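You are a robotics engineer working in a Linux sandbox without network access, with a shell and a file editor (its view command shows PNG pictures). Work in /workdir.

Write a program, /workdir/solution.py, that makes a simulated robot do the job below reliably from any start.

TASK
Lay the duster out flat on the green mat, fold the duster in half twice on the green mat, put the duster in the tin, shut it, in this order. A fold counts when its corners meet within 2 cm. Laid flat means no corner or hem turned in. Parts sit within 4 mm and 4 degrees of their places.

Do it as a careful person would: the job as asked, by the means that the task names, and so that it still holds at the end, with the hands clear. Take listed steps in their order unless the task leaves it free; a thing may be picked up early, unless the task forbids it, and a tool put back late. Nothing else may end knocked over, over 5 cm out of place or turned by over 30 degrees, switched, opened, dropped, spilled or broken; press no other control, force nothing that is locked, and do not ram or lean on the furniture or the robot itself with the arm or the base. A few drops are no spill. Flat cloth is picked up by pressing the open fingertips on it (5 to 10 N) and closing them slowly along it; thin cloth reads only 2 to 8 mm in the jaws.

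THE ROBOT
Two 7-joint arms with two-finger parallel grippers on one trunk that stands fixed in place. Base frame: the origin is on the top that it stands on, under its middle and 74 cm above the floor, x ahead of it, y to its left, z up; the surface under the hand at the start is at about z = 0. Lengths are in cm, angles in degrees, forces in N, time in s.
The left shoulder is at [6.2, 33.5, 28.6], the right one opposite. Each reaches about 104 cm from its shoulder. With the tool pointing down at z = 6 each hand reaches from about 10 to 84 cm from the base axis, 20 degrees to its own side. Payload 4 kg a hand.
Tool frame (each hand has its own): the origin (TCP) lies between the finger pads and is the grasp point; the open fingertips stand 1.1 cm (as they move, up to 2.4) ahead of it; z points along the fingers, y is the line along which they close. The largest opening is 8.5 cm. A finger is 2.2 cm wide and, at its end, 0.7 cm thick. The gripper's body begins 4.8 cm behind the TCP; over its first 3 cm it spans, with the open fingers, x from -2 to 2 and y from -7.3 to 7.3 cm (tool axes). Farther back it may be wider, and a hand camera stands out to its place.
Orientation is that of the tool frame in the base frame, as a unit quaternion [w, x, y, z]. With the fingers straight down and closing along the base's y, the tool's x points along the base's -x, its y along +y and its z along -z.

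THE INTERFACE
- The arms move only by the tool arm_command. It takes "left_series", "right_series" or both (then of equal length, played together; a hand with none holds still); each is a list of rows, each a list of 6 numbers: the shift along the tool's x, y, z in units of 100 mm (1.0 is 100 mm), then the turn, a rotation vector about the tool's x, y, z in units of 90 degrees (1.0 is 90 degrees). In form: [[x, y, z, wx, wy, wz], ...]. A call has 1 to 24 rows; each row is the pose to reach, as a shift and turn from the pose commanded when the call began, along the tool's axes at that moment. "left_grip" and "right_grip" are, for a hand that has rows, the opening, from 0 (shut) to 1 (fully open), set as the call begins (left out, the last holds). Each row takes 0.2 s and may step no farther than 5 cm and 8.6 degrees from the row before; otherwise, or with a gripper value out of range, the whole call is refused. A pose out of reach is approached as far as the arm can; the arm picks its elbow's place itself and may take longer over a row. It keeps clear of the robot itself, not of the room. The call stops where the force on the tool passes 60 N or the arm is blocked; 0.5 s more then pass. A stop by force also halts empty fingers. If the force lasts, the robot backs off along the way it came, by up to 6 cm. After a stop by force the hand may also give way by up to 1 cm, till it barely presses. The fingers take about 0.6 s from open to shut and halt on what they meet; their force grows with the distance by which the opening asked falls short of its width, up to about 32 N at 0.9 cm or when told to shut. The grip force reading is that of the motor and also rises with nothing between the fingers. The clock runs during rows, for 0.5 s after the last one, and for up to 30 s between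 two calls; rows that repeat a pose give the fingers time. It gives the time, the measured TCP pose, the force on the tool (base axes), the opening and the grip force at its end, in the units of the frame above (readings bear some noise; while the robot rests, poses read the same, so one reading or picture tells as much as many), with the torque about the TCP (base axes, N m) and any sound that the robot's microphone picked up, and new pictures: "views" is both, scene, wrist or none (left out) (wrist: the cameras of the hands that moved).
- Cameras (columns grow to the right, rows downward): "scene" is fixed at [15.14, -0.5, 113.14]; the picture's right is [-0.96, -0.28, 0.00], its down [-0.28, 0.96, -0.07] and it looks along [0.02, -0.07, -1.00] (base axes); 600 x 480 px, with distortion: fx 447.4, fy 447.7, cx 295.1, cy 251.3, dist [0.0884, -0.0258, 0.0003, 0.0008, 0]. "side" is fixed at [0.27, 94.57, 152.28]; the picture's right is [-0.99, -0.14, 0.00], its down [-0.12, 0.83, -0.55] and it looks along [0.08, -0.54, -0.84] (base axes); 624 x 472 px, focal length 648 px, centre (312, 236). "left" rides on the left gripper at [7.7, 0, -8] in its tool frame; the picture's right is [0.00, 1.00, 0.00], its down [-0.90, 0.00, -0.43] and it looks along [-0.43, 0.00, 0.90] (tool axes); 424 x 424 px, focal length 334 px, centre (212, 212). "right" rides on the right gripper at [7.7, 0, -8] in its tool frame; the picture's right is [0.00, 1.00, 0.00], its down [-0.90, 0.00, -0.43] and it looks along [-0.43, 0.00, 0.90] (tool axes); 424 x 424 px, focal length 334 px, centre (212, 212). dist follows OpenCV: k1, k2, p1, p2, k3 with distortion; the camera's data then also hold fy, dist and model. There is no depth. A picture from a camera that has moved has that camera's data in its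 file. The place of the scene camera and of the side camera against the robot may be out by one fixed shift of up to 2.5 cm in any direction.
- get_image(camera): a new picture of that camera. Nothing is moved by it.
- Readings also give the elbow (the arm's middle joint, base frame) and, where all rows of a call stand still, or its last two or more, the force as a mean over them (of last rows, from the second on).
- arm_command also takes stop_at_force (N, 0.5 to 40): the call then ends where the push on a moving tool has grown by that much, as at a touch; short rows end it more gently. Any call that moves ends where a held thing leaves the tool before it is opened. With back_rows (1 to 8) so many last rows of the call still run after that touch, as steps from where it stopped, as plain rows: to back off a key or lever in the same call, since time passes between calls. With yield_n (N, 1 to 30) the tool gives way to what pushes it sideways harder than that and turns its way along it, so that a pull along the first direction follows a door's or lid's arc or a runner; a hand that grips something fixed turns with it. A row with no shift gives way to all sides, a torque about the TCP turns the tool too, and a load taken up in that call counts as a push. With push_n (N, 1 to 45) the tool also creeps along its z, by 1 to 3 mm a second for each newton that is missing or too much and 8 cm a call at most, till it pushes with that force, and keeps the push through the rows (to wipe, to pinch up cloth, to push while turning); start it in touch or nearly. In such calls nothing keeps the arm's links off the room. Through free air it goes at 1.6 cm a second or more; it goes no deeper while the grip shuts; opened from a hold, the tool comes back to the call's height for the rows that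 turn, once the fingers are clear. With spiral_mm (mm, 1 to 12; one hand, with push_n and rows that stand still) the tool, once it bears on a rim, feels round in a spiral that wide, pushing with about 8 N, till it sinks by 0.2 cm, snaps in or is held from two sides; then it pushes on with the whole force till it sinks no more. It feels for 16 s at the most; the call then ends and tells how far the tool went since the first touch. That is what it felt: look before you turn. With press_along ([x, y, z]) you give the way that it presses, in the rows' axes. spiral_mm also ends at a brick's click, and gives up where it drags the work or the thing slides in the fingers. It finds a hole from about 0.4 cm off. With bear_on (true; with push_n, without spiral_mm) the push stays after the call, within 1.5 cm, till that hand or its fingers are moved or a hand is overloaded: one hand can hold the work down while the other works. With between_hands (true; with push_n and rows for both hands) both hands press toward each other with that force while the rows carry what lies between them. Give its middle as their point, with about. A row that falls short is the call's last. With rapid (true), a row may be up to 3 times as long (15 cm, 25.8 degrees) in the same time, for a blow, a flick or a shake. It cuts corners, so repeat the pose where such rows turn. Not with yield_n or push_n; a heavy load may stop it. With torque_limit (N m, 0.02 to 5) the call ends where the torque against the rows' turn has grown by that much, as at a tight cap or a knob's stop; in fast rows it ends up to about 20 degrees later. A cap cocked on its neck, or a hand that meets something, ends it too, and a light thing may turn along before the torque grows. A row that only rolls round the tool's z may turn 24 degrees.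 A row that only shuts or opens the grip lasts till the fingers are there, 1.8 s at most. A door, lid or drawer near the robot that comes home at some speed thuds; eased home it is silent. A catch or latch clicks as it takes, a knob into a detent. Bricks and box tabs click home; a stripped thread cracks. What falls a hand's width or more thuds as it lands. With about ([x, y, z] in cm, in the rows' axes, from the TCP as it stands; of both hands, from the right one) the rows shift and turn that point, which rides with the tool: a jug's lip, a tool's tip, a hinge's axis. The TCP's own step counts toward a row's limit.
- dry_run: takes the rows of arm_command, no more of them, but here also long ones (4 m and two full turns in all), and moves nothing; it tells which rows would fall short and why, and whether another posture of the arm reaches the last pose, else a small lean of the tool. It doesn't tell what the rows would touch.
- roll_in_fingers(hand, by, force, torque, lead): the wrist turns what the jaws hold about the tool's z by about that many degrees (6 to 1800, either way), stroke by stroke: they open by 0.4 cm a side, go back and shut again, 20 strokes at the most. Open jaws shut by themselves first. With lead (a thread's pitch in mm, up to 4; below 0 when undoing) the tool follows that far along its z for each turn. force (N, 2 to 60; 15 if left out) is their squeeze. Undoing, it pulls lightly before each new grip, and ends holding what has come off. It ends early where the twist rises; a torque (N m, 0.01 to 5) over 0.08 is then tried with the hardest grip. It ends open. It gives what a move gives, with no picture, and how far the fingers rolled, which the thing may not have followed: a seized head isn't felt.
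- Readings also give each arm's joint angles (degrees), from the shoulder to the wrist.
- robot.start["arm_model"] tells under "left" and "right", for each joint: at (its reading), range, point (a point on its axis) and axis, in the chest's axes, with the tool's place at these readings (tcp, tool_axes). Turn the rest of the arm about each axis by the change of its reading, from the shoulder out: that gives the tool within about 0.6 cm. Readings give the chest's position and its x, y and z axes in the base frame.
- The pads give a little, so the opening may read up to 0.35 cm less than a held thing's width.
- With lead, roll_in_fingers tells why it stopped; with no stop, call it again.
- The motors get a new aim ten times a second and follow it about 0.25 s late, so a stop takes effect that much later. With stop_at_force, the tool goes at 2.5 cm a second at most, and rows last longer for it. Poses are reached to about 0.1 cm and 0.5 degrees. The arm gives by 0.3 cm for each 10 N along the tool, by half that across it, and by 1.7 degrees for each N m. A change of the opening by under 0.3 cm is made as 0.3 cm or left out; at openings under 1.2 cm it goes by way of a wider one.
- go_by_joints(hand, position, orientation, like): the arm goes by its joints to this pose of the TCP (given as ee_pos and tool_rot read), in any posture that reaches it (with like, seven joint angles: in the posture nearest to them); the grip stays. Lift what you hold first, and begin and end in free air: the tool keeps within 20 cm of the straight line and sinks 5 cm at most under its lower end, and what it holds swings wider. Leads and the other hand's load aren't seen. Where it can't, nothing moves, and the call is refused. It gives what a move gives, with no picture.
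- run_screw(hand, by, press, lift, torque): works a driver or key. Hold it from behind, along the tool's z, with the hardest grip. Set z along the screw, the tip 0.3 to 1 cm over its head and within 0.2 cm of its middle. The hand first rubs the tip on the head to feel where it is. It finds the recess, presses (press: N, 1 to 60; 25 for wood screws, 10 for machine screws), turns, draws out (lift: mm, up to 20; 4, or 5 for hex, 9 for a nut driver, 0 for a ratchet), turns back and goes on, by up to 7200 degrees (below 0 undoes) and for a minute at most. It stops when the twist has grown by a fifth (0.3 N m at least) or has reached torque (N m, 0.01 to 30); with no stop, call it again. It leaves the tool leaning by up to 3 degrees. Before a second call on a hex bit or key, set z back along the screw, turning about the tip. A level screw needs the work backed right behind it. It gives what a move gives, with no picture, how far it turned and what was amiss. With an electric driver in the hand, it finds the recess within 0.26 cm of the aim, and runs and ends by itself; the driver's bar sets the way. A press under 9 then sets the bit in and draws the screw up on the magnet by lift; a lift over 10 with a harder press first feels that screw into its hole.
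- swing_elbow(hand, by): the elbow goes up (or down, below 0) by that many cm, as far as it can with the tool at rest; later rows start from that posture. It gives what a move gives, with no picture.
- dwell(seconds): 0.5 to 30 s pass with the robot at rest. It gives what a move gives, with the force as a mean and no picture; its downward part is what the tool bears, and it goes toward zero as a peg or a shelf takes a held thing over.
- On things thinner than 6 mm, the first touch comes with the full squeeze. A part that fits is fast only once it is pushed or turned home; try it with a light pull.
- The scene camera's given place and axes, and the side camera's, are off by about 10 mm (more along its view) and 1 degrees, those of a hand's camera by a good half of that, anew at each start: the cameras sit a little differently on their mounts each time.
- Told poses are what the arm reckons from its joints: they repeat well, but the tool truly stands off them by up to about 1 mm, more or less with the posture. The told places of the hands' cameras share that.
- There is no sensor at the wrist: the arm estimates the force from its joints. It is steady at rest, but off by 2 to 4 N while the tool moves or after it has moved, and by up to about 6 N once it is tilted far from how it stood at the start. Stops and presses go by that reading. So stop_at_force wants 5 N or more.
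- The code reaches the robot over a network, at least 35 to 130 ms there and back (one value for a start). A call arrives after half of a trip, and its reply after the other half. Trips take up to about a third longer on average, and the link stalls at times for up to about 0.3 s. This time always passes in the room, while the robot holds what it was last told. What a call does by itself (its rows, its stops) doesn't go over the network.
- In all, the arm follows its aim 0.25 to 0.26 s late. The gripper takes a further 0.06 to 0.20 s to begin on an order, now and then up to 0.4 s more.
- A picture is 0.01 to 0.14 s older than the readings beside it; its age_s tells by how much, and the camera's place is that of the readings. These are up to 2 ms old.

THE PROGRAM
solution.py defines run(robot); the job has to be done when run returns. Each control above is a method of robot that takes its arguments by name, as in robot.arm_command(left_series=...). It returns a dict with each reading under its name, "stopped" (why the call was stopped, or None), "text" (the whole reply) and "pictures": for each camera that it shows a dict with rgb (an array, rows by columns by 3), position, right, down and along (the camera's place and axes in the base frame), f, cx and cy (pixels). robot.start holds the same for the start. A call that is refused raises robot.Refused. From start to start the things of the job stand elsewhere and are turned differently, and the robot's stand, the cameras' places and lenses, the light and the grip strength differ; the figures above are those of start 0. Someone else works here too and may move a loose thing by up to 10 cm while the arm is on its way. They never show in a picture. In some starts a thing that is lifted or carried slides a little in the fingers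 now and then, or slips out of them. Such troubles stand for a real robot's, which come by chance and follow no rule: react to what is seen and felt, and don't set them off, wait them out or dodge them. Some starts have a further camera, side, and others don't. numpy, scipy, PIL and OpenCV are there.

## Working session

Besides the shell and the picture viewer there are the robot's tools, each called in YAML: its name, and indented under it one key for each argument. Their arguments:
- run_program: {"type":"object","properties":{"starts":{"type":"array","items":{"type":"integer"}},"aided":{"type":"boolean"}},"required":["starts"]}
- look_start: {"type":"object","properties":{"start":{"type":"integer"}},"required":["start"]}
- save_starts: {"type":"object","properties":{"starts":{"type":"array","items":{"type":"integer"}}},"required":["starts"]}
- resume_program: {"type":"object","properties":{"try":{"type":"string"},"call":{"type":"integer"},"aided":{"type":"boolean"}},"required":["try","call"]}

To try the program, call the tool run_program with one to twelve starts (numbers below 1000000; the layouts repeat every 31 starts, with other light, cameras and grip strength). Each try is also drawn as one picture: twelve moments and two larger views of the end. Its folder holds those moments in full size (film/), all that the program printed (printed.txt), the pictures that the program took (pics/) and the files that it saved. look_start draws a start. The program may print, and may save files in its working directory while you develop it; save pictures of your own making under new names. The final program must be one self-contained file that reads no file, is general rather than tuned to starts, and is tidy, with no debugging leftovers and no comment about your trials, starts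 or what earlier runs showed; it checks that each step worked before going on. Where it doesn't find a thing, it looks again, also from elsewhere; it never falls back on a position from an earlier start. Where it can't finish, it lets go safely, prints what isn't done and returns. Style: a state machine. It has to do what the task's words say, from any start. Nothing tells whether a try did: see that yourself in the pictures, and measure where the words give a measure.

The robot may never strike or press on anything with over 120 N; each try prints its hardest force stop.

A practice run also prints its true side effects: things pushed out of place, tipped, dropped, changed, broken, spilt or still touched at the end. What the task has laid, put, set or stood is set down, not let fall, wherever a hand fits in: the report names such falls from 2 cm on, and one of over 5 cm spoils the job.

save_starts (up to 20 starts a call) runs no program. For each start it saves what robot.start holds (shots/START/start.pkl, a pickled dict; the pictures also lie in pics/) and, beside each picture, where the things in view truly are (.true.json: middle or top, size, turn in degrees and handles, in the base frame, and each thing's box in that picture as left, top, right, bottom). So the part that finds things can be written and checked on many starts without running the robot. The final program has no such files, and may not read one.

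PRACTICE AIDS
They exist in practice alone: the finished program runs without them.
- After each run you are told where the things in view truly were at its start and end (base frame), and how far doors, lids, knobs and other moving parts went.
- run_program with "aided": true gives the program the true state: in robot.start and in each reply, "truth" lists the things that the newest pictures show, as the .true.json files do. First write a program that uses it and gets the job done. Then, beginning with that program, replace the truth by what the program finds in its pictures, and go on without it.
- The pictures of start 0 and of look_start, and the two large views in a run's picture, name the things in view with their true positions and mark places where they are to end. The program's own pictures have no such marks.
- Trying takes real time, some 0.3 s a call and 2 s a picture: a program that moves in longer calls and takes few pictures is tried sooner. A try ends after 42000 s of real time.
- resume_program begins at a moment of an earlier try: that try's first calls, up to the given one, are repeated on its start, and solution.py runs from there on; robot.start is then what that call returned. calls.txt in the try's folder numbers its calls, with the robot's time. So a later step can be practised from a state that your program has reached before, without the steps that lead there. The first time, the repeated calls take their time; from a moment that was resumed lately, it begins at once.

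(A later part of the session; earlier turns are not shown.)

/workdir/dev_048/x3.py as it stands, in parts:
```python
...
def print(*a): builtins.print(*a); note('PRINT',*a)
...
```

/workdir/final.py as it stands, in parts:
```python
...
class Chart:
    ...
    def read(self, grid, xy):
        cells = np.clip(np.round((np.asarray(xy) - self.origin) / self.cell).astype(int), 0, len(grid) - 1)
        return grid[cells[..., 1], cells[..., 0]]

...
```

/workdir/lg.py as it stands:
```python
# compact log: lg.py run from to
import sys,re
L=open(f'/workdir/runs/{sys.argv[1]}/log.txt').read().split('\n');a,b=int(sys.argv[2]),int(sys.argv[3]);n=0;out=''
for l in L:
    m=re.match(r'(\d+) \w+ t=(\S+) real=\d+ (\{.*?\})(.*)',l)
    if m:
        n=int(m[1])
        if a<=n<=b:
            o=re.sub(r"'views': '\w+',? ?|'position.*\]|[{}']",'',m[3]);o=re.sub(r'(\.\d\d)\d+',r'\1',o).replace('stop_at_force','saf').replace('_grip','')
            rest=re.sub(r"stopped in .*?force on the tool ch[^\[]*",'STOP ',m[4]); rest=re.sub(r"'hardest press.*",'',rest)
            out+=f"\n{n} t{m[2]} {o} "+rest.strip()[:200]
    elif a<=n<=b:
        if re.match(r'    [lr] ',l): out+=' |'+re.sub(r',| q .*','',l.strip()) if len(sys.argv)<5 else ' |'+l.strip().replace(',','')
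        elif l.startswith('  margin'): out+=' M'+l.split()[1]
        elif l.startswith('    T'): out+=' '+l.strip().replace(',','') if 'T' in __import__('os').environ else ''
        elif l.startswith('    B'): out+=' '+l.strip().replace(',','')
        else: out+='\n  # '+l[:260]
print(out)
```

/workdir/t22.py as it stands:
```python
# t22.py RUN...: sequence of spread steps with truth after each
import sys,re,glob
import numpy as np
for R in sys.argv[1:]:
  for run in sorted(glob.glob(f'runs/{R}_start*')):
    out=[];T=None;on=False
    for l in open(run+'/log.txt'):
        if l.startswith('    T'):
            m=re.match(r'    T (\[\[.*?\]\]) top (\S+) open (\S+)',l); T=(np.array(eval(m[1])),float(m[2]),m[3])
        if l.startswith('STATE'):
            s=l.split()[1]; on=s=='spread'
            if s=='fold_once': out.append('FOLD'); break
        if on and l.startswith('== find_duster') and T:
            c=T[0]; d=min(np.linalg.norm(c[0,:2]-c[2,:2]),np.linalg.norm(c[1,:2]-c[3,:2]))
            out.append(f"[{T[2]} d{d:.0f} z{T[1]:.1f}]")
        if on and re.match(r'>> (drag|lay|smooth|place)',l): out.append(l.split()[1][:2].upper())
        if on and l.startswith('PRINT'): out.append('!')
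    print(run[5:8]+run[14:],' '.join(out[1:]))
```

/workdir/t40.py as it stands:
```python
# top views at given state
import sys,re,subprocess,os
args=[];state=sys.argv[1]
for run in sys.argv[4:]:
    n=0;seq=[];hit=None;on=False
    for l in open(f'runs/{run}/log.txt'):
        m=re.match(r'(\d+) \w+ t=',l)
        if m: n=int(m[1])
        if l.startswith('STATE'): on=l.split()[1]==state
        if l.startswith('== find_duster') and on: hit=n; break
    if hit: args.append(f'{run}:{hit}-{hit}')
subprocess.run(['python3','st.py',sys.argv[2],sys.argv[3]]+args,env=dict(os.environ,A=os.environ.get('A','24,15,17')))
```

run_program:
  starts: [341,342,343,347,356,363,364,368,344,348,350,353]
  aided: true

```text
start 341: the program ran to its end; ended at 644 s after 297 calls; force stops 0; side effects: none; picture: runs/048_start341/film.png
truly, at the start (base frame, cm): duster middle [10.2, -13.2, 2.0], its own corners [[6.0, -10.5, 0.1], [10.5, -23.5, 0.1], [14.7, -23.5, 0.1], [12.4, -1.9, 0.3]], 33% lying open; green mat top [15.0, 17.0, 0.2], turned -90.0 degrees; tin top [44.9, -7.2, 0.4], turned 54.0 degrees; tin middle [44.9, -7.2, 2.5], turned 54.0 degrees; tin lid middle [33.5, -42.2, 1.8], turned 7.0 degrees
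truly, at the end (base frame, cm): duster middle [44.4, -7.8, 0.9], its own corners [[36.2, -10.0, 1.5], [35.2, -9.0, 1.0], [35.1, -9.8, 0.7], [35.5, -7.7, 1.1]], 26% lying open; green mat top [15.0, 17.0, 0.2], turned -90.0 degrees; tin top [44.9, -7.4, 0.4], turned 53.0 degrees; tin middle [44.9, -7.4, 2.5], turned 53.0 degrees; tin lid middle [45.1, -7.3, 6.1], turned -37.0 degrees; keypad phone leaflet middle [43.4, 64.0, 13.3], turned -90.0 degrees; new screen middle [24.0, 46.5, 1.3], turned -90.0 degrees; screen rest middle [23.5, 46.5, 0.6], turned -90.0 degrees; yellow scrap tray middle [8.0, 45.5, 1.3], turned -90.0 degrees

start 342: the program ran to its end; ended at 664 s after 298 calls; force stops 0; side effects: none; picture: runs/048_start342/film.png
truly, at the start (base frame, cm): duster middle [5.0, -14.7, 1.8], its own corners [[0.4, -10.9, 0.1], [0.7, -24.5, 0.1], [6.0, -25.1, 3.4], [10.7, -6.0, 0.1]], 35% lying open; green mat top [15.0, 17.0, 0.2], turned -90.0 degrees; tin top [43.7, -6.2, 0.5], turned 14.0 degrees; tin middle [43.8, -6.2, 2.6], turned 14.0 degrees; tin lid middle [40.9, -32.4, 1.8], turned -85.0 degrees
truly, at the end (base frame, cm): duster middle [25.7, 16.9, 0.4], its own corners [[39.5, 3.7, 0.7], [39.0, 31.0, 0.2], [11.9, 29.9, 1.6], [13.6, 3.9, 1.3]], 98% lying open; green mat top [15.0, 17.0, 0.2], turned -90.0 degrees; tin top [53.9, -6.1, 0.4], turned 0.0 degrees; tin middle [53.9, -6.1, 2.5], turned 0.0 degrees; tin lid middle [40.9, -32.4, 1.8], turned -85.0 degrees; new screen middle [24.0, 46.5, 1.3], turned -90.0 degrees; screen rest middle [23.5, 46.5, 0.6], turned -90.0 degrees; red battery cover middle [17.5, 64.0, 2.4], turned -90.0 degrees; keypad phone leaflet middle [43.4, 64.0, 13.3], turned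 -90.0 degrees; yellow scrap tray middle [8.0, 45.5, 1.3], turned -90.0 degrees
ENOUGH

start 343: the program ran to its end; ended at 518 s after 231 calls; force stops 0; side effects: none; picture: runs/048_start343/film.png
truly, at the start (base frame, cm): duster middle [5.7, -14.9, 1.7], its own corners [[2.1, -11.6, 0.1], [3.3, -24.8, 0.1], [6.3, -25.8, 1.2], [14.4, -6.0, 0.1]], 36% lying open; green mat top [15.0, 17.0, 0.2], turned -90.0 degrees; tin top [42.1, -11.9, 0.4], turned -159.0 degrees; tin middle [42.1, -11.9, 2.5], turned -159.0 degrees; tin lid middle [27.0, -42.7, 1.8], turned 136.0 degrees
truly, at the end (base frame, cm): duster middle [41.8, -11.5, 0.8], its own corners [[33.6, -9.2, 0.9], [33.9, -7.5, 1.0], [32.9, -7.2, 0.8], [33.2, -7.1, 0.6]], 27% lying open; green mat top [15.0, 17.0, 0.2], turned -90.0 degrees; tin top [42.2, -12.1, 0.4], turned -159.0 degrees; tin middle [42.2, -12.1, 2.5], turned -159.0 degrees; tin lid middle [42.3, -12.1, 6.1], turned 111.0 degrees; red battery cover middle [17.5, 64.0, 2.4], turned -90.0 degrees; inner frame middle [17.5, 64.0, 2.4], turned -90.0 degrees; keypad phone leaflet middle [43.4, 64.0, 13.3], turned -90.0 degrees; new screen middle [24.0, 46.5, 1.3], turned -90.0 degrees; screen rest middle [23.5, 46.5, 0.6], turned -90.0 degrees; yellow scrap tray middle [8.0, 45.5, 1.3], turned -90.0 degrees

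start 347: the program ran to its end; ended at 574 s after 263 calls; force stops 0; side effects: none; picture: runs/048_start347/film.png
truly, at the start (base frame, cm): duster middle [9.7, -14.6, 1.7], its own corners [[7.0, -12.4, 0.1], [9.1, -23.9, 0.1], [10.9, -25.6, 0.1], [14.6, -5.8, 0.1]], 33% lying open; green mat top [15.0, 17.0, 0.2], turned -90.0 degrees; tin top [38.6, -15.1, 0.4], turned -76.0 degrees; tin middle [38.6, -15.1, 2.5], turned -76.0 degrees; tin lid middle [33.2, -42.3, 1.8], turned 5.0 degrees
truly, at the end (base frame, cm): duster middle [38.4, -15.4, 1.0], its own corners [[30.8, -11.2, 0.8], [30.7, -10.6, 0.5], [29.3, -13.4, 1.3], [31.7, -13.1, 0.7]], 26% lying open; green mat top [15.0, 17.0, 0.2], turned -90.0 degrees; tin top [38.8, -15.1, 0.4], turned -76.0 degrees; tin middle [38.8, -15.1, 2.5], turned -76.0 degrees; tin lid middle [38.8, -15.1, 6.1], turned 13.0 degrees; red battery cover middle [17.5, 64.0, 2.4], turned -90.0 degrees; inner frame middle [17.5, 64.0, 2.4], turned -90.0 degrees; keypad phone leaflet middle [43.4, 64.0, 13.3], turned -90.0 degrees; new screen middle [24.0, 46.5, 1.3], turned -90.0 degrees; screen rest middle [23.5, 46.5, 0.6], turned -90.0 degrees; yellow scrap tray middle [8.0, 45.5, 1.3], turned -90.0 degrees

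start 356: the program ran to its end; ended at 703 s after 346 calls; force stops 0; side effects: none; picture: runs/048_start356/film.png
truly, at the start (base frame, cm): duster middle [8.5, -16.4, 1.4], its own corners [[6.7, -13.1, 0.1], [5.7, -26.5, 0.1], [8.9, -26.9, 0.1], [12.5, -7.2, 0.1]], 32% lying open; green mat top [15.0, 17.0, 0.2], turned -90.0 degrees; tin top [40.8, -14.2, 0.4], turned -88.0 degrees; tin middle [40.8, -14.2, 2.5], turned -88.0 degrees; tin lid middle [41.6, -40.0, 1.8], turned 34.0 degrees
truly, at the end (base frame, cm): duster middle [22.0, 21.2, 1.0], its own corners [[18.1, 11.1, 0.3], [16.5, 17.2, 0.3], [21.0, 13.2, 0.5], [21.2, 11.4, 1.3]], 30% lying open; green mat top [15.0, 17.0, 0.2], turned -90.0 degrees; tin top [53.0, -14.2, 0.4], turned -90.0 degrees; tin middle [53.0, -14.2, 2.5], turned -90.0 degrees; tin lid middle [41.6, -40.0, 1.8], turned 34.0 degrees; new screen middle [24.0, 46.5, 1.3], turned -90.0 degrees; screen rest middle [23.5, 46.5, 0.6], turned -90.0 degrees; yellow scrap tray middle [8.0, 45.5, 1.3], turned -90.0 degrees; keypad phone leaflet middle [43.4, 64.0, 13.3], turned -90.0 degrees
spread: the left hand does not get through
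ENOUGH

start 363: the program ran to its end; ended at 702 s after 320 calls; force stops 0; side effects: none; picture: runs/048_start363/film.png
truly, at the start (base frame, cm): duster middle [6.4, -16.7, 2.0], its own corners [[4.3, -12.2, 0.1], [3.0, -26.5, 0.1], [9.0, -27.5, 0.1], [12.1, -6.0, 0.1]], 35% lying open; green mat top [15.0, 17.0, 0.2], turned -90.0 degrees; tin top [36.5, -13.7, 0.4], turned 95.0 degrees; tin middle [36.5, -13.7, 2.5], turned 95.0 degrees; tin lid middle [34.8, -42.9, 1.8], turned 176.0 degrees
truly, at the end (base frame, cm): duster middle [35.9, -13.8, 0.8], its own corners [[29.5, -8.5, 1.8], [29.1, -7.6, 1.0], [28.5, -7.9, 0.9], [28.7, -8.0, 0.7]], 26% lying open; green mat top [15.0, 17.0, 0.2], turned -90.0 degrees; tin top [36.4, -13.9, 0.4], turned 96.0 degrees; tin middle [36.4, -13.9, 2.5], turned 96.0 degrees; tin lid middle [36.4, -13.9, 6.1], turned -174.0 degrees; red battery cover middle [17.5, 64.0, 2.4], turned -90.0 degrees; inner frame middle [17.5, 64.0, 2.4], turned -90.0 degrees; keypad phone leaflet middle [43.4, 64.0, 13.3], turned -90.0 degrees; new screen middle [24.0, 46.5, 1.3], turned -90.0 degrees; screen rest middle [23.5, 46.5, 0.6], turned -90.0 degrees; yellow scrap tray middle [8.0, 45.5, 1.3], turned -90.0 degrees
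shut: the lid's knob does not come into the fingers

start 364: the program ran to its end; ended at 604 s after 272 calls; force stops 0; side effects: none; picture: runs/048_start364/film.png
truly, at the start (base frame, cm): duster middle [4.2, -16.0, 2.0], its own corners [[-1.2, -15.0, 0.8], [3.2, -25.9, 0.1], [3.2, -25.8, 0.3], [8.8, -6.4, 0.1]], 22% lying open; green mat top [15.0, 17.0, 0.2], turned -90.0 degrees; tin top [35.8, -15.5, 0.4], turned 90.0 degrees; tin middle [35.8, -15.5, 2.5], turned 90.0 degrees; tin lid middle [42.3, -41.8, 1.8], turned 168.0 degrees
truly, at the end (base frame, cm): duster middle [35.5, -15.6, 1.1], its own corners [[27.8, -10.3, 0.5], [29.1, -9.0, 0.8], [28.9, -9.9, 0.9], [30.2, -8.0, 0.5]], 25% lying open; green mat top [15.0, 17.0, 0.2], turned -90.0 degrees; tin top [35.9, -15.6, 0.4], turned 90.0 degrees; tin middle [35.9, -15.6, 2.5], turned 90.0 degrees; tin lid middle [36.0, -15.7, 6.1], turned -180.0 degrees; red battery cover middle [17.5, 64.0, 2.4], turned -90.0 degrees; inner frame middle [17.5, 64.0, 2.4], turned -90.0 degrees; keypad phone leaflet middle [43.4, 64.0, 13.3], turned -90.0 degrees; screen rest middle [23.5, 46.5, 0.6], turned -90.0 degrees; yellow scrap tray middle [8.0, 45.5, 1.3], turned -90.0 degrees
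spread: the duster slipped out of the fingers

start 368: the program ran to its end; ended at 595 s after 269 calls; force stops 0; side effects: none; picture: runs/048_start368/film.png
truly, at the start (base frame, cm): duster middle [7.0, -15.4, 1.9], its own corners [[2.5, -13.4, 0.1], [6.7, -24.6, 1.6], [12.6, -24.0, 0.1], [10.4, -2.3, 0.2]], 34% lying open; green mat top [15.0, 17.0, 0.2], turned -90.0 degrees; tin top [38.6, -4.6, 0.5], turned 12.0 degrees; tin middle [38.6, -4.6, 2.6], turned 12.0 degrees; tin lid middle [36.8, -35.8, 1.8], turned -46.0 degrees
truly, at the end (base frame, cm): duster middle [38.1, -4.2, 1.0], its own corners [[31.0, 0.0, 1.4], [31.5, 1.6, 1.6], [30.2, 1.2, 1.2], [30.6, 2.2, 0.7]], 26% lying open; green mat top [15.0, 17.0, 0.2], turned -90.0 degrees; tin top [38.6, -4.8, 0.5], turned 11.0 degrees; tin middle [38.6, -4.8, 2.6], turned 11.0 degrees; tin lid middle [38.6, -4.9, 6.2], turned -78.0 degrees; keypad phone leaflet middle [43.4, 64.0, 13.3], turned -90.0 degrees; new screen middle [24.0, 46.5, 1.3], turned -90.0 degrees; screen rest middle [23.5, 46.5, 0.6], turned -90.0 degrees; yellow scrap tray middle [8.0, 45.5, 1.3], turned -90.0 degrees

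start 344: the program ran to its end; ended at 545 s after 245 calls; force stops 0; side effects: none; picture: runs/048_start344/film.png
truly, at the start (base frame, cm): duster middle [9.8, -16.3, 1.7], its own corners [[6.0, -12.4, 0.1], [7.4, -27.2, 0.3], [13.6, -26.5, 0.1], [16.1, -3.4, 0.2]], 40% lying open; green mat top [15.0, 17.0, 0.2], turned -90.0 degrees; tin top [40.0, -9.5, 0.4], turned 107.0 degrees; tin middle [40.0, -9.5, 2.5], turned 107.0 degrees; tin lid middle [31.8, -34.5, 1.8], turned 77.0 degrees
truly, at the end (base frame, cm): duster middle [39.6, -10.4, 1.0], its own corners [[31.3, -8.4, 1.3], [31.8, -5.7, 1.2], [30.9, -6.8, 0.8], [32.0, -5.2, 0.5]], 26% lying open; green mat top [15.0, 17.0, 0.2], turned -90.0 degrees; tin top [40.2, -9.5, 0.4], turned 106.0 degrees; tin middle [40.2, -9.5, 2.5], turned 106.0 degrees; tin lid middle [40.1, -9.4, 6.1], turned 106.0 degrees; red battery cover middle [17.5, 64.0, 2.4], turned -90.0 degrees; inner frame middle [17.5, 64.0, 2.4], turned -90.0 degrees; keypad phone leaflet middle [43.4, 64.0, 13.3], turned -90.0 degrees; new screen middle [24.0, 46.5, 1.3], turned -90.0 degrees; screen rest middle [23.5, 46.5, 0.6], turned -90.0 degrees; yellow scrap tray middle [8.0, 45.5, 1.3], turned -90.0 degrees

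start 348: the program ran to its end; ended at 528 s after 231 calls; force stops 0; side effects: none; picture: runs/048_start348/film.png
truly, at the start (base frame, cm): duster middle [9.1, -15.8, 1.7], its own corners [[3.7, -15.0, 0.1], [9.0, -26.4, 0.1], [13.0, -25.5, 0.3], [14.0, -2.2, 0.5]], 38% lying open; green mat top [15.0, 17.0, 0.2], turned -90.0 degrees; tin top [48.3, -1.7, 0.4], turned 23.0 degrees; tin middle [48.3, -1.7, 2.5], turned 23.0 degrees; tin lid middle [38.9, -34.9, 1.8], turned 36.0 degrees
truly, at the end (base frame, cm): duster middle [48.4, -2.1, 0.8], its own corners [[40.4, 0.9, 1.0], [40.4, 2.2, 0.8], [39.6, 1.5, 0.7], [39.6, 1.7, 0.5]], 26% lying open; green mat top [15.0, 17.0, 0.2], turned -90.0 degrees; tin top [48.4, -1.6, 0.4], turned 23.0 degrees; tin middle [48.4, -1.6, 2.5], turned 23.0 degrees; tin lid middle [48.5, -1.5, 6.1], turned 22.0 degrees; red battery cover middle [17.5, 64.0, 2.4], turned -90.0 degrees; inner frame middle [17.5, 64.0, 2.4], turned -90.0 degrees; keypad phone leaflet middle [43.4, 64.0, 13.3], turned -90.0 degrees; new screen middle [24.0, 46.5, 1.3], turned -90.0 degrees; screen rest middle [23.5, 46.5, 0.6], turned -90.0 degrees; yellow scrap tray middle [8.0, 45.5, 1.3], turned -90.0 degrees

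start 350: the program ran to its end; ended at 675 s after 292 calls; force stops 0; side effects: none; picture: runs/048_start350/film.png
truly, at the start (base frame, cm): duster middle [10.0, -14.5, 1.8], its own corners [[5.1, -11.8, 0.1], [12.5, -23.7, 0.1], [12.6, -24.7, 0.1], [13.1, -2.9, 0.3]], 33% lying open; green mat top [15.0, 17.0, 0.2], turned -90.0 degrees; tin top [43.8, -10.2, 0.4], turned -142.0 degrees; tin middle [43.8, -10.2, 2.5], turned -142.0 degrees; tin lid middle [36.9, -37.2, 1.8], turned -91.0 degrees
truly, at the end (base frame, cm): duster middle [21.9, 13.8, 0.5], its own corners [[7.2, 22.8, 1.6], [31.3, 29.8, 1.5], [38.0, 4.0, 0.7], [17.7, -0.4, 0.3]], 85% lying open; green mat top [15.0, 17.0, 0.2], turned -90.0 degrees; tin top [53.9, -10.2, 0.4], turned 180.0 degrees; tin middle [53.9, -10.2, 2.5], turned 180.0 degrees; tin lid middle [36.9, -37.2, 1.8], turned -91.0 degrees; new screen middle [24.0, 46.5, 1.3], turned -90.0 degrees; screen rest middle [23.5, 46.5, 0.6], turned -90.0 degrees; yellow scrap tray middle [8.0, 45.5, 1.3], turned -90.0 degrees; keypad phone leaflet middle [43.4, 64.0, 13.3], turned -90.0 degrees; red battery cover middle [17.5, 64.0, 2.4], turned -90.0 degrees; inner frame middle [17.5, 64.0, 2.4], turned -90.0 degrees
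ENOUGH

start 353: the program ran to its end; ended at 661 s after 290 calls; force stops 0; side effects: none; picture: runs/048_start353/film.png
truly, at the start (base frame, cm): duster middle [9.6, -16.7, 1.7], its own corners [[4.2, -14.1, 0.1], [10.2, -26.0, 0.5], [14.6, -26.5, 0.1], [15.7, -4.3, 0.1]], 40% lying open; green mat top [15.0, 17.0, 0.2], turned -90.0 degrees; tin top [46.4, -12.5, 0.4], turned 16.0 degrees; tin middle [46.4, -12.5, 2.5], turned 16.0 degrees; tin lid middle [38.1, -39.3, 1.8], turned 62.0 degrees
truly, at the end (base frame, cm): duster middle [14.4, 14.2, 0.5], its own corners [[28.6, 3.1, 1.1], [24.9, 28.8, 0.3], [-1.3, 24.8, 0.3], [5.6, -1.7, 1.0]], 88% lying open; green mat top [15.0, 17.0, 0.2], turned -90.0 degrees; tin top [50.5, -18.4, 0.4], turned 16.0 degrees; tin middle [50.5, -18.4, 2.5], turned 16.0 degrees; tin lid middle [38.1, -39.3, 1.8], turned 62.0 degrees; yellow scrap tray middle [8.0, 45.5, 1.3], turned -90.0 degrees; new screen middle [24.0, 46.5, 1.3], turned -90.0 degrees; screen rest middle [23.5, 46.5, 0.6], turned -90.0 degrees; red battery cover middle [17.5, 64.0, 2.4], turned -90.0 degrees; inner frame middle [17.5, 64.0, 2.4], turned -90.0 degrees; keypad phone leaflet middle [43.4, 64.0, 13.3], turned -90.0 degrees
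ENOUGH
```

```bash
cd /workdir; python3 t19.py 048; python3 t42.py 048 | cut -c1-130; python3 t22.py 048
```

```text
341 9.0/4.8 S0   f1 [ 0.4 -0.1][-0.3  0.3] | fol 1.2 [ 0.5  0.3][ 0.3  0.9][-0.1 -0.2] z0.8 | tin 2.4 [-1.4 -1.9][-1.2 -0.5][-1.8 -0.9] at[-6.0  7.3] | tin 2.4 [-1.4 -1.9][-1.1 -0.5][-1.8 -0.9] at[-6.0  7.3] | tin 2.4 [-1.4 -1.9][-1.1 -0.5][-1.8 -0.9] at[-6.0  7.3] | tin 2.4 [-1.4 -1.9][-1.1 -0.5][-1.8 -0.9] at[-6.0  7.3]
342 9.0/4.8      f1 [ 0.3 -0.2][-0.3 -0.3] | fol 4.9 [ 1.5  2.2][ 2.6  3.6][-0.3 -0.3] z0.2
343 9.0/4.8 S0   f1 [ 0.0  0.0][-0.3 -0.1] | fol 0.6 [ 0.1  0.1][ 0.1  0.1][ 0.0 -0.4] z0.5 | tin 1.1 [ 0.5 -0.6][ 0.5 -0.6][-0.3  0.0] at[-6.6  7.8]
344 9.0/4.8 S0   f1 [-0.2  0.3][ 0.1  0.0] | fol 0.9 [ 0.2  0.4][ 0.0  0.7][ 0.1 -0.2] z0.6 | tin 3.5 [-1.6 -3.0][-0.3 -0.4][-1.5 -1.2] at[-6.7  6.4]
347 9.0/4.8 S0   f1 [ 0.1  0.0][-1.4  0.7] | fol 2.2 [-1.0  1.4][-1.0  2.0][-1.4  1.2] z0.4 | tin 3.2 [-0.4  2.1][-0.4  2.7][-2.4  0.3] at[-6.4  3.7]
348 9.0/4.8 S0   f1 [ 0.4 -0.2][ 0.1 -0.3] | fol 1.2 [-0.2 -1.0][ 0.7 -0.2][ 0.1 -0.5] z0.4 | tin 1.3 [ 0.4 -1.0][ 0.8  0.2][-0.1 -0.2] at[-6.8  6.5]
350 9.0/4.8      f1 [-1.9 -1.2][-0.1  0.0] | fol 4.0 [ 3.4  1.9][ 2.7  2.7][ 0.0 -0.1] z0.2
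353 9.0/4.8      f1 [ 0.1 -0.2][ 0.1 -0.1] | fol 1.9 [ 1.3  0.4][ 1.2  1.3][ 0.1 -0.2] z0.4
356 9.0/4.8      f1 [-0.2 -0.1][-0.5  1.4] | fol 4.6 [ 2.4  2.2][ 2.8  3.6][ 0.2  2.0] z0.7
363 9.0/4.8 S0   f1 [ 0.2 -0.4][-0.3 -0.4] | fol 1.5 [ 0.3 -0.9][-0.3 -0.1][ 0.0 -0.5] z1.2 | tin 1.5 [ 0.9 -0.5][ 0.5  0.4][-0.1  0.1] at[-7.2  6.6] | tin 1.5 [ 0.9 -0.5][ 0.5  0.4][-0.1  0.1] at[-7.2  6.6] | tin 1.5 [ 0.9 -0.6][ 0.4  0.4][-0.1  0.1] at[-7.2  6.5] | tin 1.5 [ 0.7 -0.6][ 0.4  0.4][-0.2  0.1] at[-7.0  6.7]
364 9.0/4.8 S0   f1 [ 0.5  0.2][ 0.2 -0.1] | fol 1.0 [-0.3  0.0][-0.2  0.6][ 0.1 -0.3] z0.8 | tin 3.3 [-1.3 -1.9][-1.1 -1.0][-2.4 -2.3] at[-5.7  7.6]
368 9.0/4.8 S0   f1 [ 0.1 -0.2][ 0.0 -0.4] | fol 0.9 [ 0.0 -0.7][-0.2  0.0][ 0.0 -0.3] z0.6 | tin 2.3 [-0.1 -2.2][ 0.8 -0.8][-0.6 -0.9] at[-6.5  8.3] | tin 2.3 [-0.0 -2.2][ 0.8 -0.8][-0.6 -0.9] at[-6.5  8.4] | tin 2.3 [-0.0 -2.2][ 0.8 -0.8][-0.6 -0.9] at[-6.5  8.4]
048 341 S0 o5.2 p10.0 tilt6.0 w [0.43] 0.43 chg 1.8 in +0.1 +0.0 +0.0 +0.2 +0.1 +0.2 +0.0 z 2.54 2.51 2.63 2.72 2.77 2.75 2.82 2.9
048 343 S0 o5.2 p10.0 tilt6.0 w [1.12] 1.12 chg 1.8 in +0.1 -0.1 -0.1 -0.2 -0.1 +0.0 +0.2 z 2.54 2.52 2.56 2.67 2.73 2.75 2.80 2.8
048 344 S0 o5.2 p10.0 tilt6.0 w [0.36] 0.36 chg 2.9 in +0.1 -0.1 +0.1 +0.0 -0.0 +0.3 +0.0 z 2.58 2.54 2.62 2.70 2.75 2.75 2.82 2.8
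048 347 S0 o5.2 p13.0 tilt6.0 w [0.39] 0.39 chg 2.2 in +0.1 -0.2 +0.0 -0.3 -0.1 +0.0 -0.1 z 2.53 2.51 2.58 2.69 2.73 2.76 2.80 2.8
048 348 S0 o5.2 p13.0 tilt6.0 w [0.99] 0.99 chg 0.4 in +0.2 -0.3 -0.3 -0.3 +0.0 -0.1 +0.1 z 2.45 2.50 2.54 2.63 2.70 2.74 2.77 2.8
048 363 S0 o5.2 p13.0 tilt6.0 w [0.89] 0.89 chg 0.6 in +0.1 -0.1 -0.2 -0.2 +0.1 +0.2 +0.3 z 2.52 2.50 2.59 2.67 2.73 2.75 2.79 2.8
048 364 S0 o5.2 p10.0 tilt6.0 w [0.43] 0.43 chg 3.0 in +0.1 -0.2 -0.2 -0.1 +0.0 +0.1 -0.1 z 2.53 2.49 2.56 2.65 2.71 2.75 2.81 2.8
048 368 S0 o5.2 p13.0 tilt6.0 w [0.75] 0.75 chg 1.5 in +0.1 -0.2 -0.2 -0.3 -0.0 -0.1 +0.1 z 2.50 2.49 2.57 2.66 2.71 2.77 2.78 2.8
048341 DR [0.67 d23 z4.8] LA [0.96 d37 z1.7] [0.93 d36 z2.3] [0.97 d38 z1.7] PL [0.97 d38 z1.7] FOLD
048342 DR [0.67 d22 z3.5] LA [0.98 d38 z1.6] [0.94 d35 z2.3] [0.98 d38 z1.5] [0.97 d38 z1.5] [0.98 d38 z1.6] PL [0.97 d38 z1.7] FOLD
048343 DR [0.53 d23 z4.6] LA [0.98 d38 z1.6] PL [0.98 d38 z1.6] FOLD
048344 DR [0.65 d26 z4.8] LA [0.98 d38 z1.6] PL [0.98 d38 z1.6] SM [0.98 d38 z1.6] FOLD
048347 DR [0.52 d17 z5.5] LA [0.98 d36 z1.5] [0.96 d35 z1.6] [0.98 d37 z1.6] [0.98 d36 z1.6] [0.99 d37 z1.6] PL [0.98 d38 z1.5] FOLD
048348 DR [0.7 d21 z3.7] LA [0.98 d39 z1.6] PL [0.98 d39 z1.6] FOLD
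048350 DR [0.69 d21 z3.9] LA [0.98 d38 z1.7] PL [0.96 d36 z2.1] FOLD
048353 DR [0.75 d22 z3.0] LA [0.98 d38 z1.6] PL [0.98 d38 z1.7] FOLD
048356 DR [0.37 d7 z4.7] LA [0.81 d29 z2.0] SM [0.87 d30 z2.6] SM [0.88 d30 z2.6] SM [0.88 d35 z3.4] SM [0.88 d31 z2.5] SM [0.94 d36 z2.4] [0.93 d35 z2.4] [0.95 d37 z2.4] [0.93 d36 z2.4] [0.97 d38 z2.0] PL [0.93 d35 z2.1] SM [0.94 d36 z3.3] PL [0.99 d38 z1.8] FOLD
048363 DR [0.68 d25 z3.9] LA [0.98 d38 z1.6] [0.95 d36 z2.5] [0.98 d38 z1.5] PL [0.99 d38 z1.5] FOLD
048364 DR ! [0.74 d28 z3.8] LA [0.92 d27 z2.5] LA [0.98 d38 z1.7] PL [0.99 d38 z1.6] FOLD
048368 DR [0.7 d20 z3.5] LA [0.94 d38 z1.9] PL [0.97 d38 z1.6] FOLD
```

```bash
cd /workdir; for s in 341 342 343 344 347 348 350 353 356 363 364 368; do echo $s $(grep -E '^STATE|^== misfit|>> start_over|>> straighten' runs/048_start$s/log.txt | awk '/^STATE/{printf "%s@%d ",$2,$7} /misfit/{printf "(%s %s) ",$(NF-1),$NF} /start_over/{printf "RESTART "} /straighten/{printf "STR "}' | sed -e 's/find_things@0 //' -e 's/make_room@[0-9]* //g' -e 's/spread@/s/g'); done
```

```text
341 s79 s128 s212 s248 s272 fold_once@276 fold_twice@329 ([0.44 0.23]) check_folds@426 ([0.31 0.22]) put_back@430 put_back@458 stow@460 ([0.30 0.22]) check_tin@508 shut@511 check_lid@538 check_tin@548 shut@555 check_lid@574 check_tin@584 shut@589 check_lid@604 check_tin@613 shut@616 check_lid@636
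342 s83 s130 s212 s252 s283 s308 fold_once@316 fold_twice@375 ([0.41 0.19]) check_folds@475 ([1.16 1.41]) RESTART s483 s554 s629
343 s82 s131 s211 s247 fold_once@252 fold_twice@305 ([0.41 0.21]) check_folds@401 ([0.28 0.12]) put_back@404 put_back@429 stow@432 ([0.28 0.13]) check_tin@479 shut@482 check_lid@509
344 s78 s122 s202 s238 s267 fold_once@278 fold_twice@332 ([0.55 0.08]) check_folds@427 ([0.46 0.14]) put_back@430 put_back@459 stow@462 ([0.49 0.12]) check_tin@511 shut@513 check_lid@538
347 s82 s131 s212 s250 s280 s305 fold_once@309 fold_twice@361 ([0.46 0.13]) check_folds@458 ([0.38 0.16]) put_back@461 put_back@487 stow@490 ([0.42 0.18]) check_tin@538 shut@540 check_lid@565
348 s82 s135 s217 s250 fold_once@259 fold_twice@312 ([0.37 0.21]) check_folds@409 ([0.33 0.21]) put_back@413 put_back@443 stow@446 ([0.34 0.19]) check_tin@494 shut@497 check_lid@520
350 s82 s143 s229 s262 fold_once@266 fold_twice@319 ([0.36 0.33]) check_folds@418 ([1.49 1.15]) RESTART s433 s509 s591
353 s81 s130 s212 s247 fold_once@251 fold_twice@304 ([0.35 0.20]) check_folds@404 ([0.67 0.35]) RESTART s418 s489 s568 s595 s610 s629
356 s80 s131 s203 s234 s249 s265 s285 s304 s334 s364 s382 s399 s430 fold_once@443 fold_twice@499 ([0.49 0.29]) check_folds@594 ([0.92 1.03]) RESTART s608 s640
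363 s85 s133 s219 s256 s280 fold_once@289 fold_twice@347 ([0.50 0.27]) check_folds@443 ([0.30 0.08]) put_back@447 put_back@472 stow@475 ([0.30 0.11]) check_tin@524 shut@527 shut@549 check_lid@566 check_tin@576 shut@583 check_lid@608 check_tin@619 shut@626 check_lid@654 check_tin@663 shut@670 check_lid@693
364 s83 s133 s219 s295 s334 fold_once@340 fold_twice@393 ([0.60 0.14]) check_folds@491 ([0.57 0.26]) put_back@495 put_back@516 stow@519 ([0.58 0.25]) check_tin@568 shut@570 check_lid@594
368 s89 s136 s211 s248 fold_once@252 fold_twice@307 ([0.65 0.26]) check_folds@407 ([0.24 0.17]) put_back@410 put_back@431 stow@434 ([0.23 0.16]) check_tin@483 shut@489 check_lid@520 check_tin@530 shut@537 check_lid@552 check_tin@561 shut@568 check_lid@587
```

```bash
cd /workdir; A=24,22,11 python3 t40.py check_folds 400 4 048_start342 048_start350 048_start353 048_start356 048_start347 048_start341 048_start344 048_start363
```

```text
(no output)
```

View /workdir/m.png

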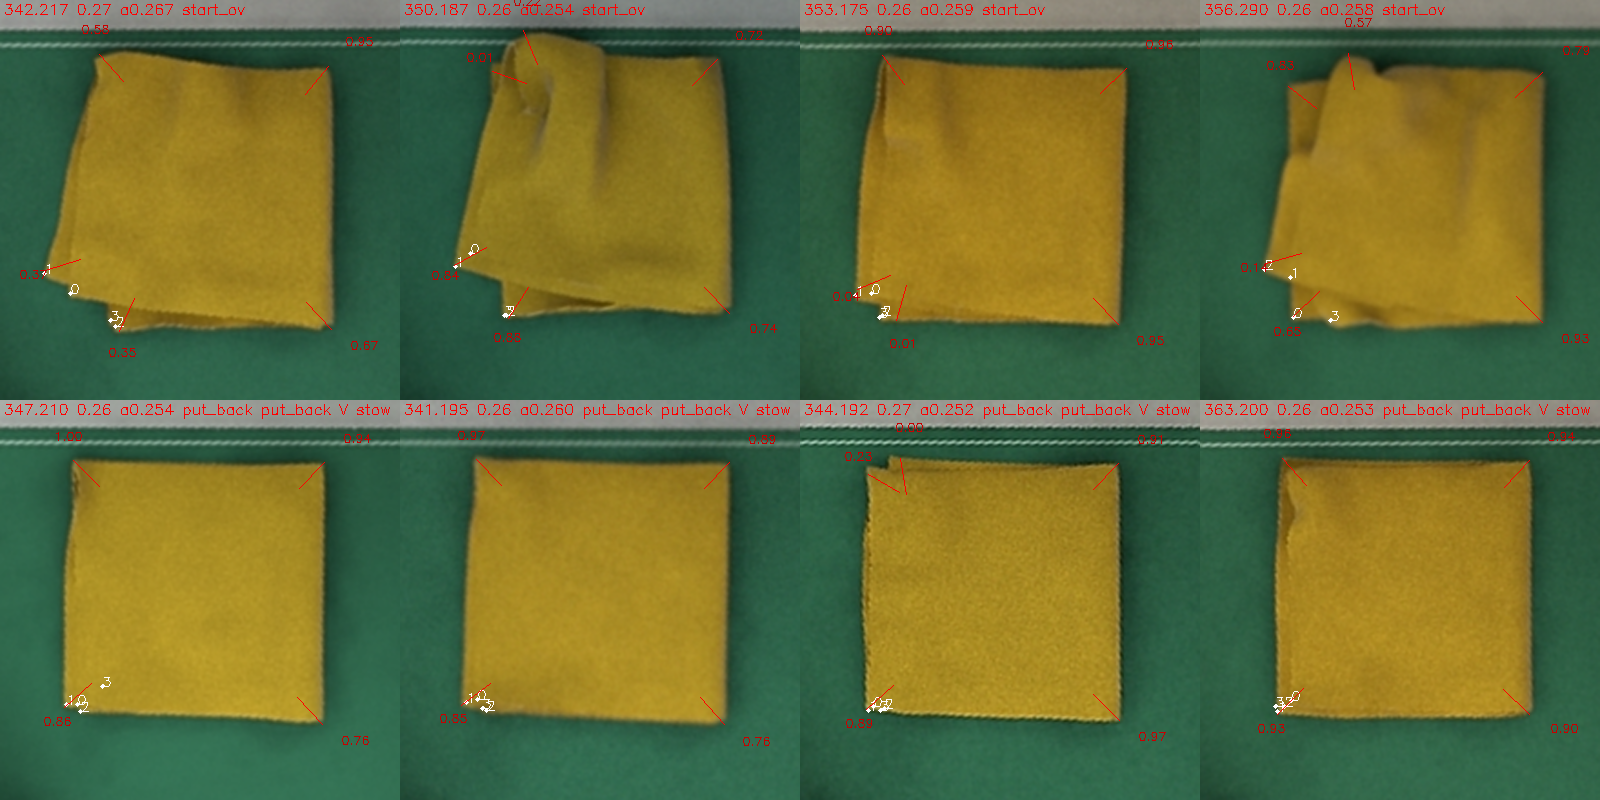

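```bash
cd /workdir; python3 lg.py 048_start342 178 217 | cut -c1-200 | grep -v margin | head -120; cat c.py | head -30
```

```text
178 t401.7 saf: 5 STOP |l [30.46 2.23 2.64] F [0.7 0.3 2.1] w 3.6 0.0
179 t402.8 push_n: 8.3  |l [30.46 2.16 2.59] F [-2.0 0.1 7.6] M [0.07 0.01 -0.04] w 3.64 0.5
180 t404.0 left: np.float64(0.33), push_n: 8.3  |l [30.49 2.21 2.67] F [-1.2 -3.7 7.9] M [-0.08 0.1 0.09] w 2.92 2.3
181 t405.2 left: np.float64(0.25), push_n: 8.3  |l [30.51 2.7 2.72] F [0.2 -1.5 8.5] M [0.03 -0.03 0.06] w 1.9 1.3
182 t406.5 left: np.float64(0.16), push_n: 8.3  |l [30.48 3.03 2.78] F [-0.4 -1.0 8.6] M [-0.2 -0.18 -0.03] w 1.36 4.9
183 t407.7 left: 0.05, push_n: 4.8  |l [30.45 3.54 2.82] F [-0.6 0.8 6.9] M [-0.26 0.03 -0.02] w 0.41 2.9
184 t409.0 left: 0.0, push_n: 3.8  |l [30.54 3.58 2.82] F [-2.5 0.6 4.9] M [-0.31 0.06 -0.03] w 0.27 36.0
185 t409.8   |l [30.54 3.57 2.82] F [-2.6 0.9 4.9] w 0.27 35.5 B tin [53.9 -6.1 2.5] 0.0 0 B tin lid [40.9 -32.4 1.8] -85.0 0
186 t410.7   |l [30.67 3.67 3.36] F [-0.6 1.3 1.1] w 0.27 35.9 B tin [53.9 -6.1 2.5] 0.0 0 B tin lid [40.9 -32.4 1.8] -85.0 0
  # == pinch [. left [30.5, 2.4, 0.5, 0.9, 0.0, -3.3] 3.60 7.50 90.85 0.00] -> True M3.0
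187 t414.4   |l [29.78 6.31 7.9] F [0.0 -0.7 -0.7] w 0.27 35.9 B tin [53.9 -6.1 2.5] 0.0 0 B tin lid [40.9 -32.4 1.8] -85.0 0 M3.2
188 t419.9 saf: 15  |r [25.21 0.15 4.78] F [1.1 0.6 -0.4] w 7.0 0.0 B tin [53.9 -6.1 2.5] 0.0 0 B tin lid [40.9 -32.4 1.8] -85.0 0 M0.3
189 t422.6 saf: 15  |r [25.06 5.21 4.84] F [1.1 0.9 1.0] w 7.0 0.0 B tin [53.9 -6.1 2.5] 0.0 0 B tin lid [40.9 -32.4 1.8] -85.0 0 M0.4
190 t425.3   |l [30.78 5.09 4.44] F [0.4 0.9 0.2] w 0.27 35.9 |r [22.69 5.84 4.88] F [2.1 1.9 0.6] w 7.0 0.0 B tin [53.9 -6.1 2.5] 0.0 0 B tin lid [40.9 -32.4 1.8] -85.0 0
191 t426.6 right: 0.52  |r [22.9 4.64 4.26] F [0.7 3.3 0.6] w 4.49 0.0 B tin [53.9 -6.1 2.5] 0.0 0 B tin lid [40.9 -32.4 1.8] -85.0 0
192 t427.8 right: 0.29  |r [22.92 3.78 3.75] F [0.1 2.4 0.5] w 2.48 0.1 B tin [53.9 -6.1 2.5] 0.0 0 B tin lid [40.9 -32.4 1.8] -85.0 0
193 t429.1 right: 0.14  |r [22.95 3.29 3.24] F [1.2 2.2 0.4] w 1.19 0.2 B tin [53.9 -6.1 2.5] 0.0 0 B tin lid [40.9 -32.4 1.8] -85.0 0
194 t430.4 right: 0.08  |r [22.95 3.2 3.15] F [0.9 2.2 0.1] w 0.61 0.0 B tin [53.9 -6.1 2.5] 0.0 0 B tin lid [40.9 -32.4 1.8] -85.0 0 M0.6
195 t432.2 saf: 8  |r [19.93 3.09 3.16] F [2.7 2.2 1.0] w 0.61 0.1 B tin [53.9 -6.1 2.5] 0.0 0 B tin lid [40.9 -32.4 1.8] -85.0 0 M0.9
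196 t433.5 right: 0.15  |r [19.94 3.07 3.17] F [2.3 2.0 1.4] w 1.33 0.0 B tin [53.9 -6.1 2.5] 0.0 0 B tin lid [40.9 -32.4 1.8] -85.0 0
197 t434.8   |r [23.0 3.36 3.31] F [-0.6 0.8 -0.2] w 1.33 0.1 B tin [53.9 -6.1 2.5] 0.0 0 B tin lid [40.9 -32.4 1.8] -85.0 0
198 t436.0 right: 0.05  |r [22.9 3.08 3.08] F [2.0 1.9 0.8] w 0.31 2.3 B tin [53.9 -6.1 2.5] 0.0 0 B tin lid [40.9 -32.4 1.8] -85.0 0 M0.6
199 t437.9 saf: 8  |r [20.24 3.0 3.03] F [7.3 0.8 1.2] w 0.31 3.2 B tin [53.9 -6.1 2.5] 0.0 0 B tin lid [40.9 -32.4 1.8] -85.0 0 M0.4
200 t440.2 right: 0.15  |r [20.33 2.97 3.04] F [1.4 1.1 1.2] w 1.33 0.1 B tin [53.9 -6.1 2.5] 0.0 0 B tin lid [40.9 -32.4 1.8] -85.0 0
201 t441.5   |r [22.5 3.43 3.29] F [0.7 0.9 0.3] w 1.33 0.0 B tin [53.9 -6.1 2.5] 0.0 0 B tin lid [40.9 -32.4 1.8] -85.0 0
202 t442.8 right: 0.04  |r [22.9 3.0 3.02] F [0.8 1.4 1.0] w 0.27 2.7 B tin [53.9 -6.1 2.5] 0.0 0 B tin lid [40.9 -32.4 1.8] -85.0 0 M0.5
203 t444.7 saf: 8  |r [20.25 2.98 3.0] F [6.3 1.1 -1.0] w 0.31 2.9 B tin [53.9 -6.1 2.5] 0.0 0 B tin lid [40.9 -32.4 1.8] -85.0 0 M0.6
204 t446.4 right: 0.15  |r [20.28 2.95 2.99] F [2.0 0.8 -0.6] w 1.29 0.0 B tin [53.9 -6.1 2.5] 0.0 0 B tin lid [40.9 -32.4 1.8] -85.0 0
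205 t447.6   |r [22.64 3.41 3.31] F [0.4 1.1 -0.1] w 1.33 0.0 B tin [53.9 -6.1 2.5] 0.0 0 B tin lid [40.9 -32.4 1.8] -85.0 0
206 t448.9 left: 0.28  |l [30.79 5.13 4.41] F [-0.8 0.3 -1.6] w 2.35 0.1 B tin [53.9 -6.1 2.5] 0.0 0 B tin lid [40.9 -32.4 1.8] -85.0 0
207 t450.6   |l [32.63 11.05 14.05] F [0.1 -0.9 -1.6] w 2.35 0.1
208 t451.8 right: 0.0  |r [23.0 2.99 2.98] F [1.0 1.5 0.7] w 0.24 12.4 B tin [53.9 -6.1 2.5] 0.0 0 B tin lid [40.9 -32.4 1.8] -85.0 0
209 t456.1   |l [32.56 11.08 18.11] F [-0.6 -0.2 -0.6] w 2.35 0.1
210 t460.7 hand: left,   |l [34.29 36.54 39.78] F [0.1 0.6 -1.7] w 2.35 0.2
211 t463.5 hand: left,   |l [19.92 62.04 33.25] F [0.5 1.6 -0.2] w 2.35 0.1
212 t464.4   |l [20.12 61.94 33.34] F [0.8 1.2 -0.2] w 2.35 0.0 M3.3
213 t470.0   |r [22.59 24.75 4.17] F [-0.3 0.0 0.9] w 0.24 12.9 B tin [53.9 -6.1 2.5] 0.0 0 B tin lid [40.9 -32.4 1.8] -85.0 0
214 t471.6 right: 0.39  |r [22.6 24.75 4.19] F [-0.3 0.4 0.5] w 3.43 0.1 B tin [53.9 -6.1 2.5] 0.0 0 B tin lid [40.9 -32.4 1.8] -85.0 0 M4.9
215 t475.7   |r [22.61 25.78 14.16] F [-0.6 0.9 0.9] w 3.43 0.0
  # STATE check_folds after call 215 t 475.7 M4.7
216 t478.3 right: 1.0  |r [19.17 20.66 37.89] F [-0.7 1.5 -0.9] w 8.53 0.1
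217 t479.1   |r [19.16 20.63 37.9] F [-0.6 1.3 -0.7] w 8.53 0.0 B tin [53.9 -6.1 2.5] 0.0 0 B tin lid [40.9 -32.4 1.8] -85.0 0
  # == find_duster [.] -> Outline(a0.267 open1.00 [Tip([31.2, 14.8] 138 q0.92) Tip([31.9, 27.4] -139 q0.40) Tip([20.1, 30.4] -74 q0.34) Tip([18.6, 28.8] -28 q0.00) Tip([16.7, 26.3] -23 q0.27) Tip([17.
  # == misfit [R([24.19, 21.8] -1.4 [14.1, 14.1] t0.0)] -> [1.16 1.41]
  # >> start_over [.]
  # STATE make_room after call 217 t 479.1 M7.8
# c.py cols size run n[cam] ... : crop of the scene picture round the duster (or raw wrist with l/r/w)
import sys;from ld import *
cols,H=int(sys.argv[1]),int(sys.argv[2]);ims=[];C=dict(l='left',r='right',s='scene',d='side')
for a in sys.argv[3:]:
    if '_' in a: run=a;continue
    n=int(a.rstrip('lrsdw')); d=ld(run,n); P=d['pictures']
    for c in a.lstrip('0123456789') or 's':
        name=C.get(c) or [k for k in P if k in('left','right')][0]
        if name not in P: ims.append(np.zeros((H,H,3),np.uint8)); continue
        p=P[name]; im=p['rgb'][:,:,::-1]
        if c in 'sd':
            t=[t for t in d['truth'] if t['name']=='duster']; x=np.array(t[0]['centre'] if t else [24,15,0])-p['position']; v=np.array([p['right'],p['down'],p['along']])@x
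            u=(int(p['cx']+p['f']*v[0]/v[2]),int(p['cy']+p['f']*v[1]/v[2])); im=cv2.getRectSubPix(np.ascontiguousarray(im),(150,150),u)
        im=np.uint8(255*(cv2.resize(im,(H,H),interpolation=cv2.INTER_AREA if H<im.shape[0] else cv2.INTER_CUBIC)/255.)**.8)
        cv2.putText(im,f'{run[:3]}.{run[9:]} {n}{c}',(3,14),0,.5,(0,0,255),1);ims.append(im)
while len(ims)%cols: ims.append(0*ims[0])
cv2.imwrite('/workdir/m.png',np.vstack([np.hstack(ims[i:i+cols]) for i in range(0,len(ims),cols)]))
```

```bash
cd /workdir; python3 c.py 6 320 048_start342 190r 194r 199r 203r 205r 208r 213r 214r 190s 208s 213s 215s 048_start343 $(python3 - <<'EOF'
import re
L=open('/workdir/runs/048_start343/log.txt').read().split('\n')
n=0
for l in L:
    m=re.match(r'(\d+) \w+ t=',l)
    if m: n=int(m[1])
    if l.startswith('STATE check_folds'): break
d=n-215
print(*[f'{k+d}r' for k in (190,194,199,203,205,208,213,214)],*[f'{k+d}s' for k in (190,208,213,215)])
EOF
)
```

```text
Traceback (most recent call last):
  File "/workdir/c.py", line 6, in <module>
    n=int(a.rstrip('lrsdw')); d=ld(run,n); P=d['pictures']
                                ~~^^^^^^^
  File "/workdir/ld.py", line 3, in ld
    d=pickle.load(open(f'/workdir/runs/{run}/r{n:03d}.pkl','rb'))
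                  ~~~~^^^^^^^^^^^^^^^^^^^^^^^^^^^^^^^^^^^^^^^^^^
FileNotFoundError: [Errno 2] No such file or directory: '/workdir/runs/048_start342/r215.pkl'
```

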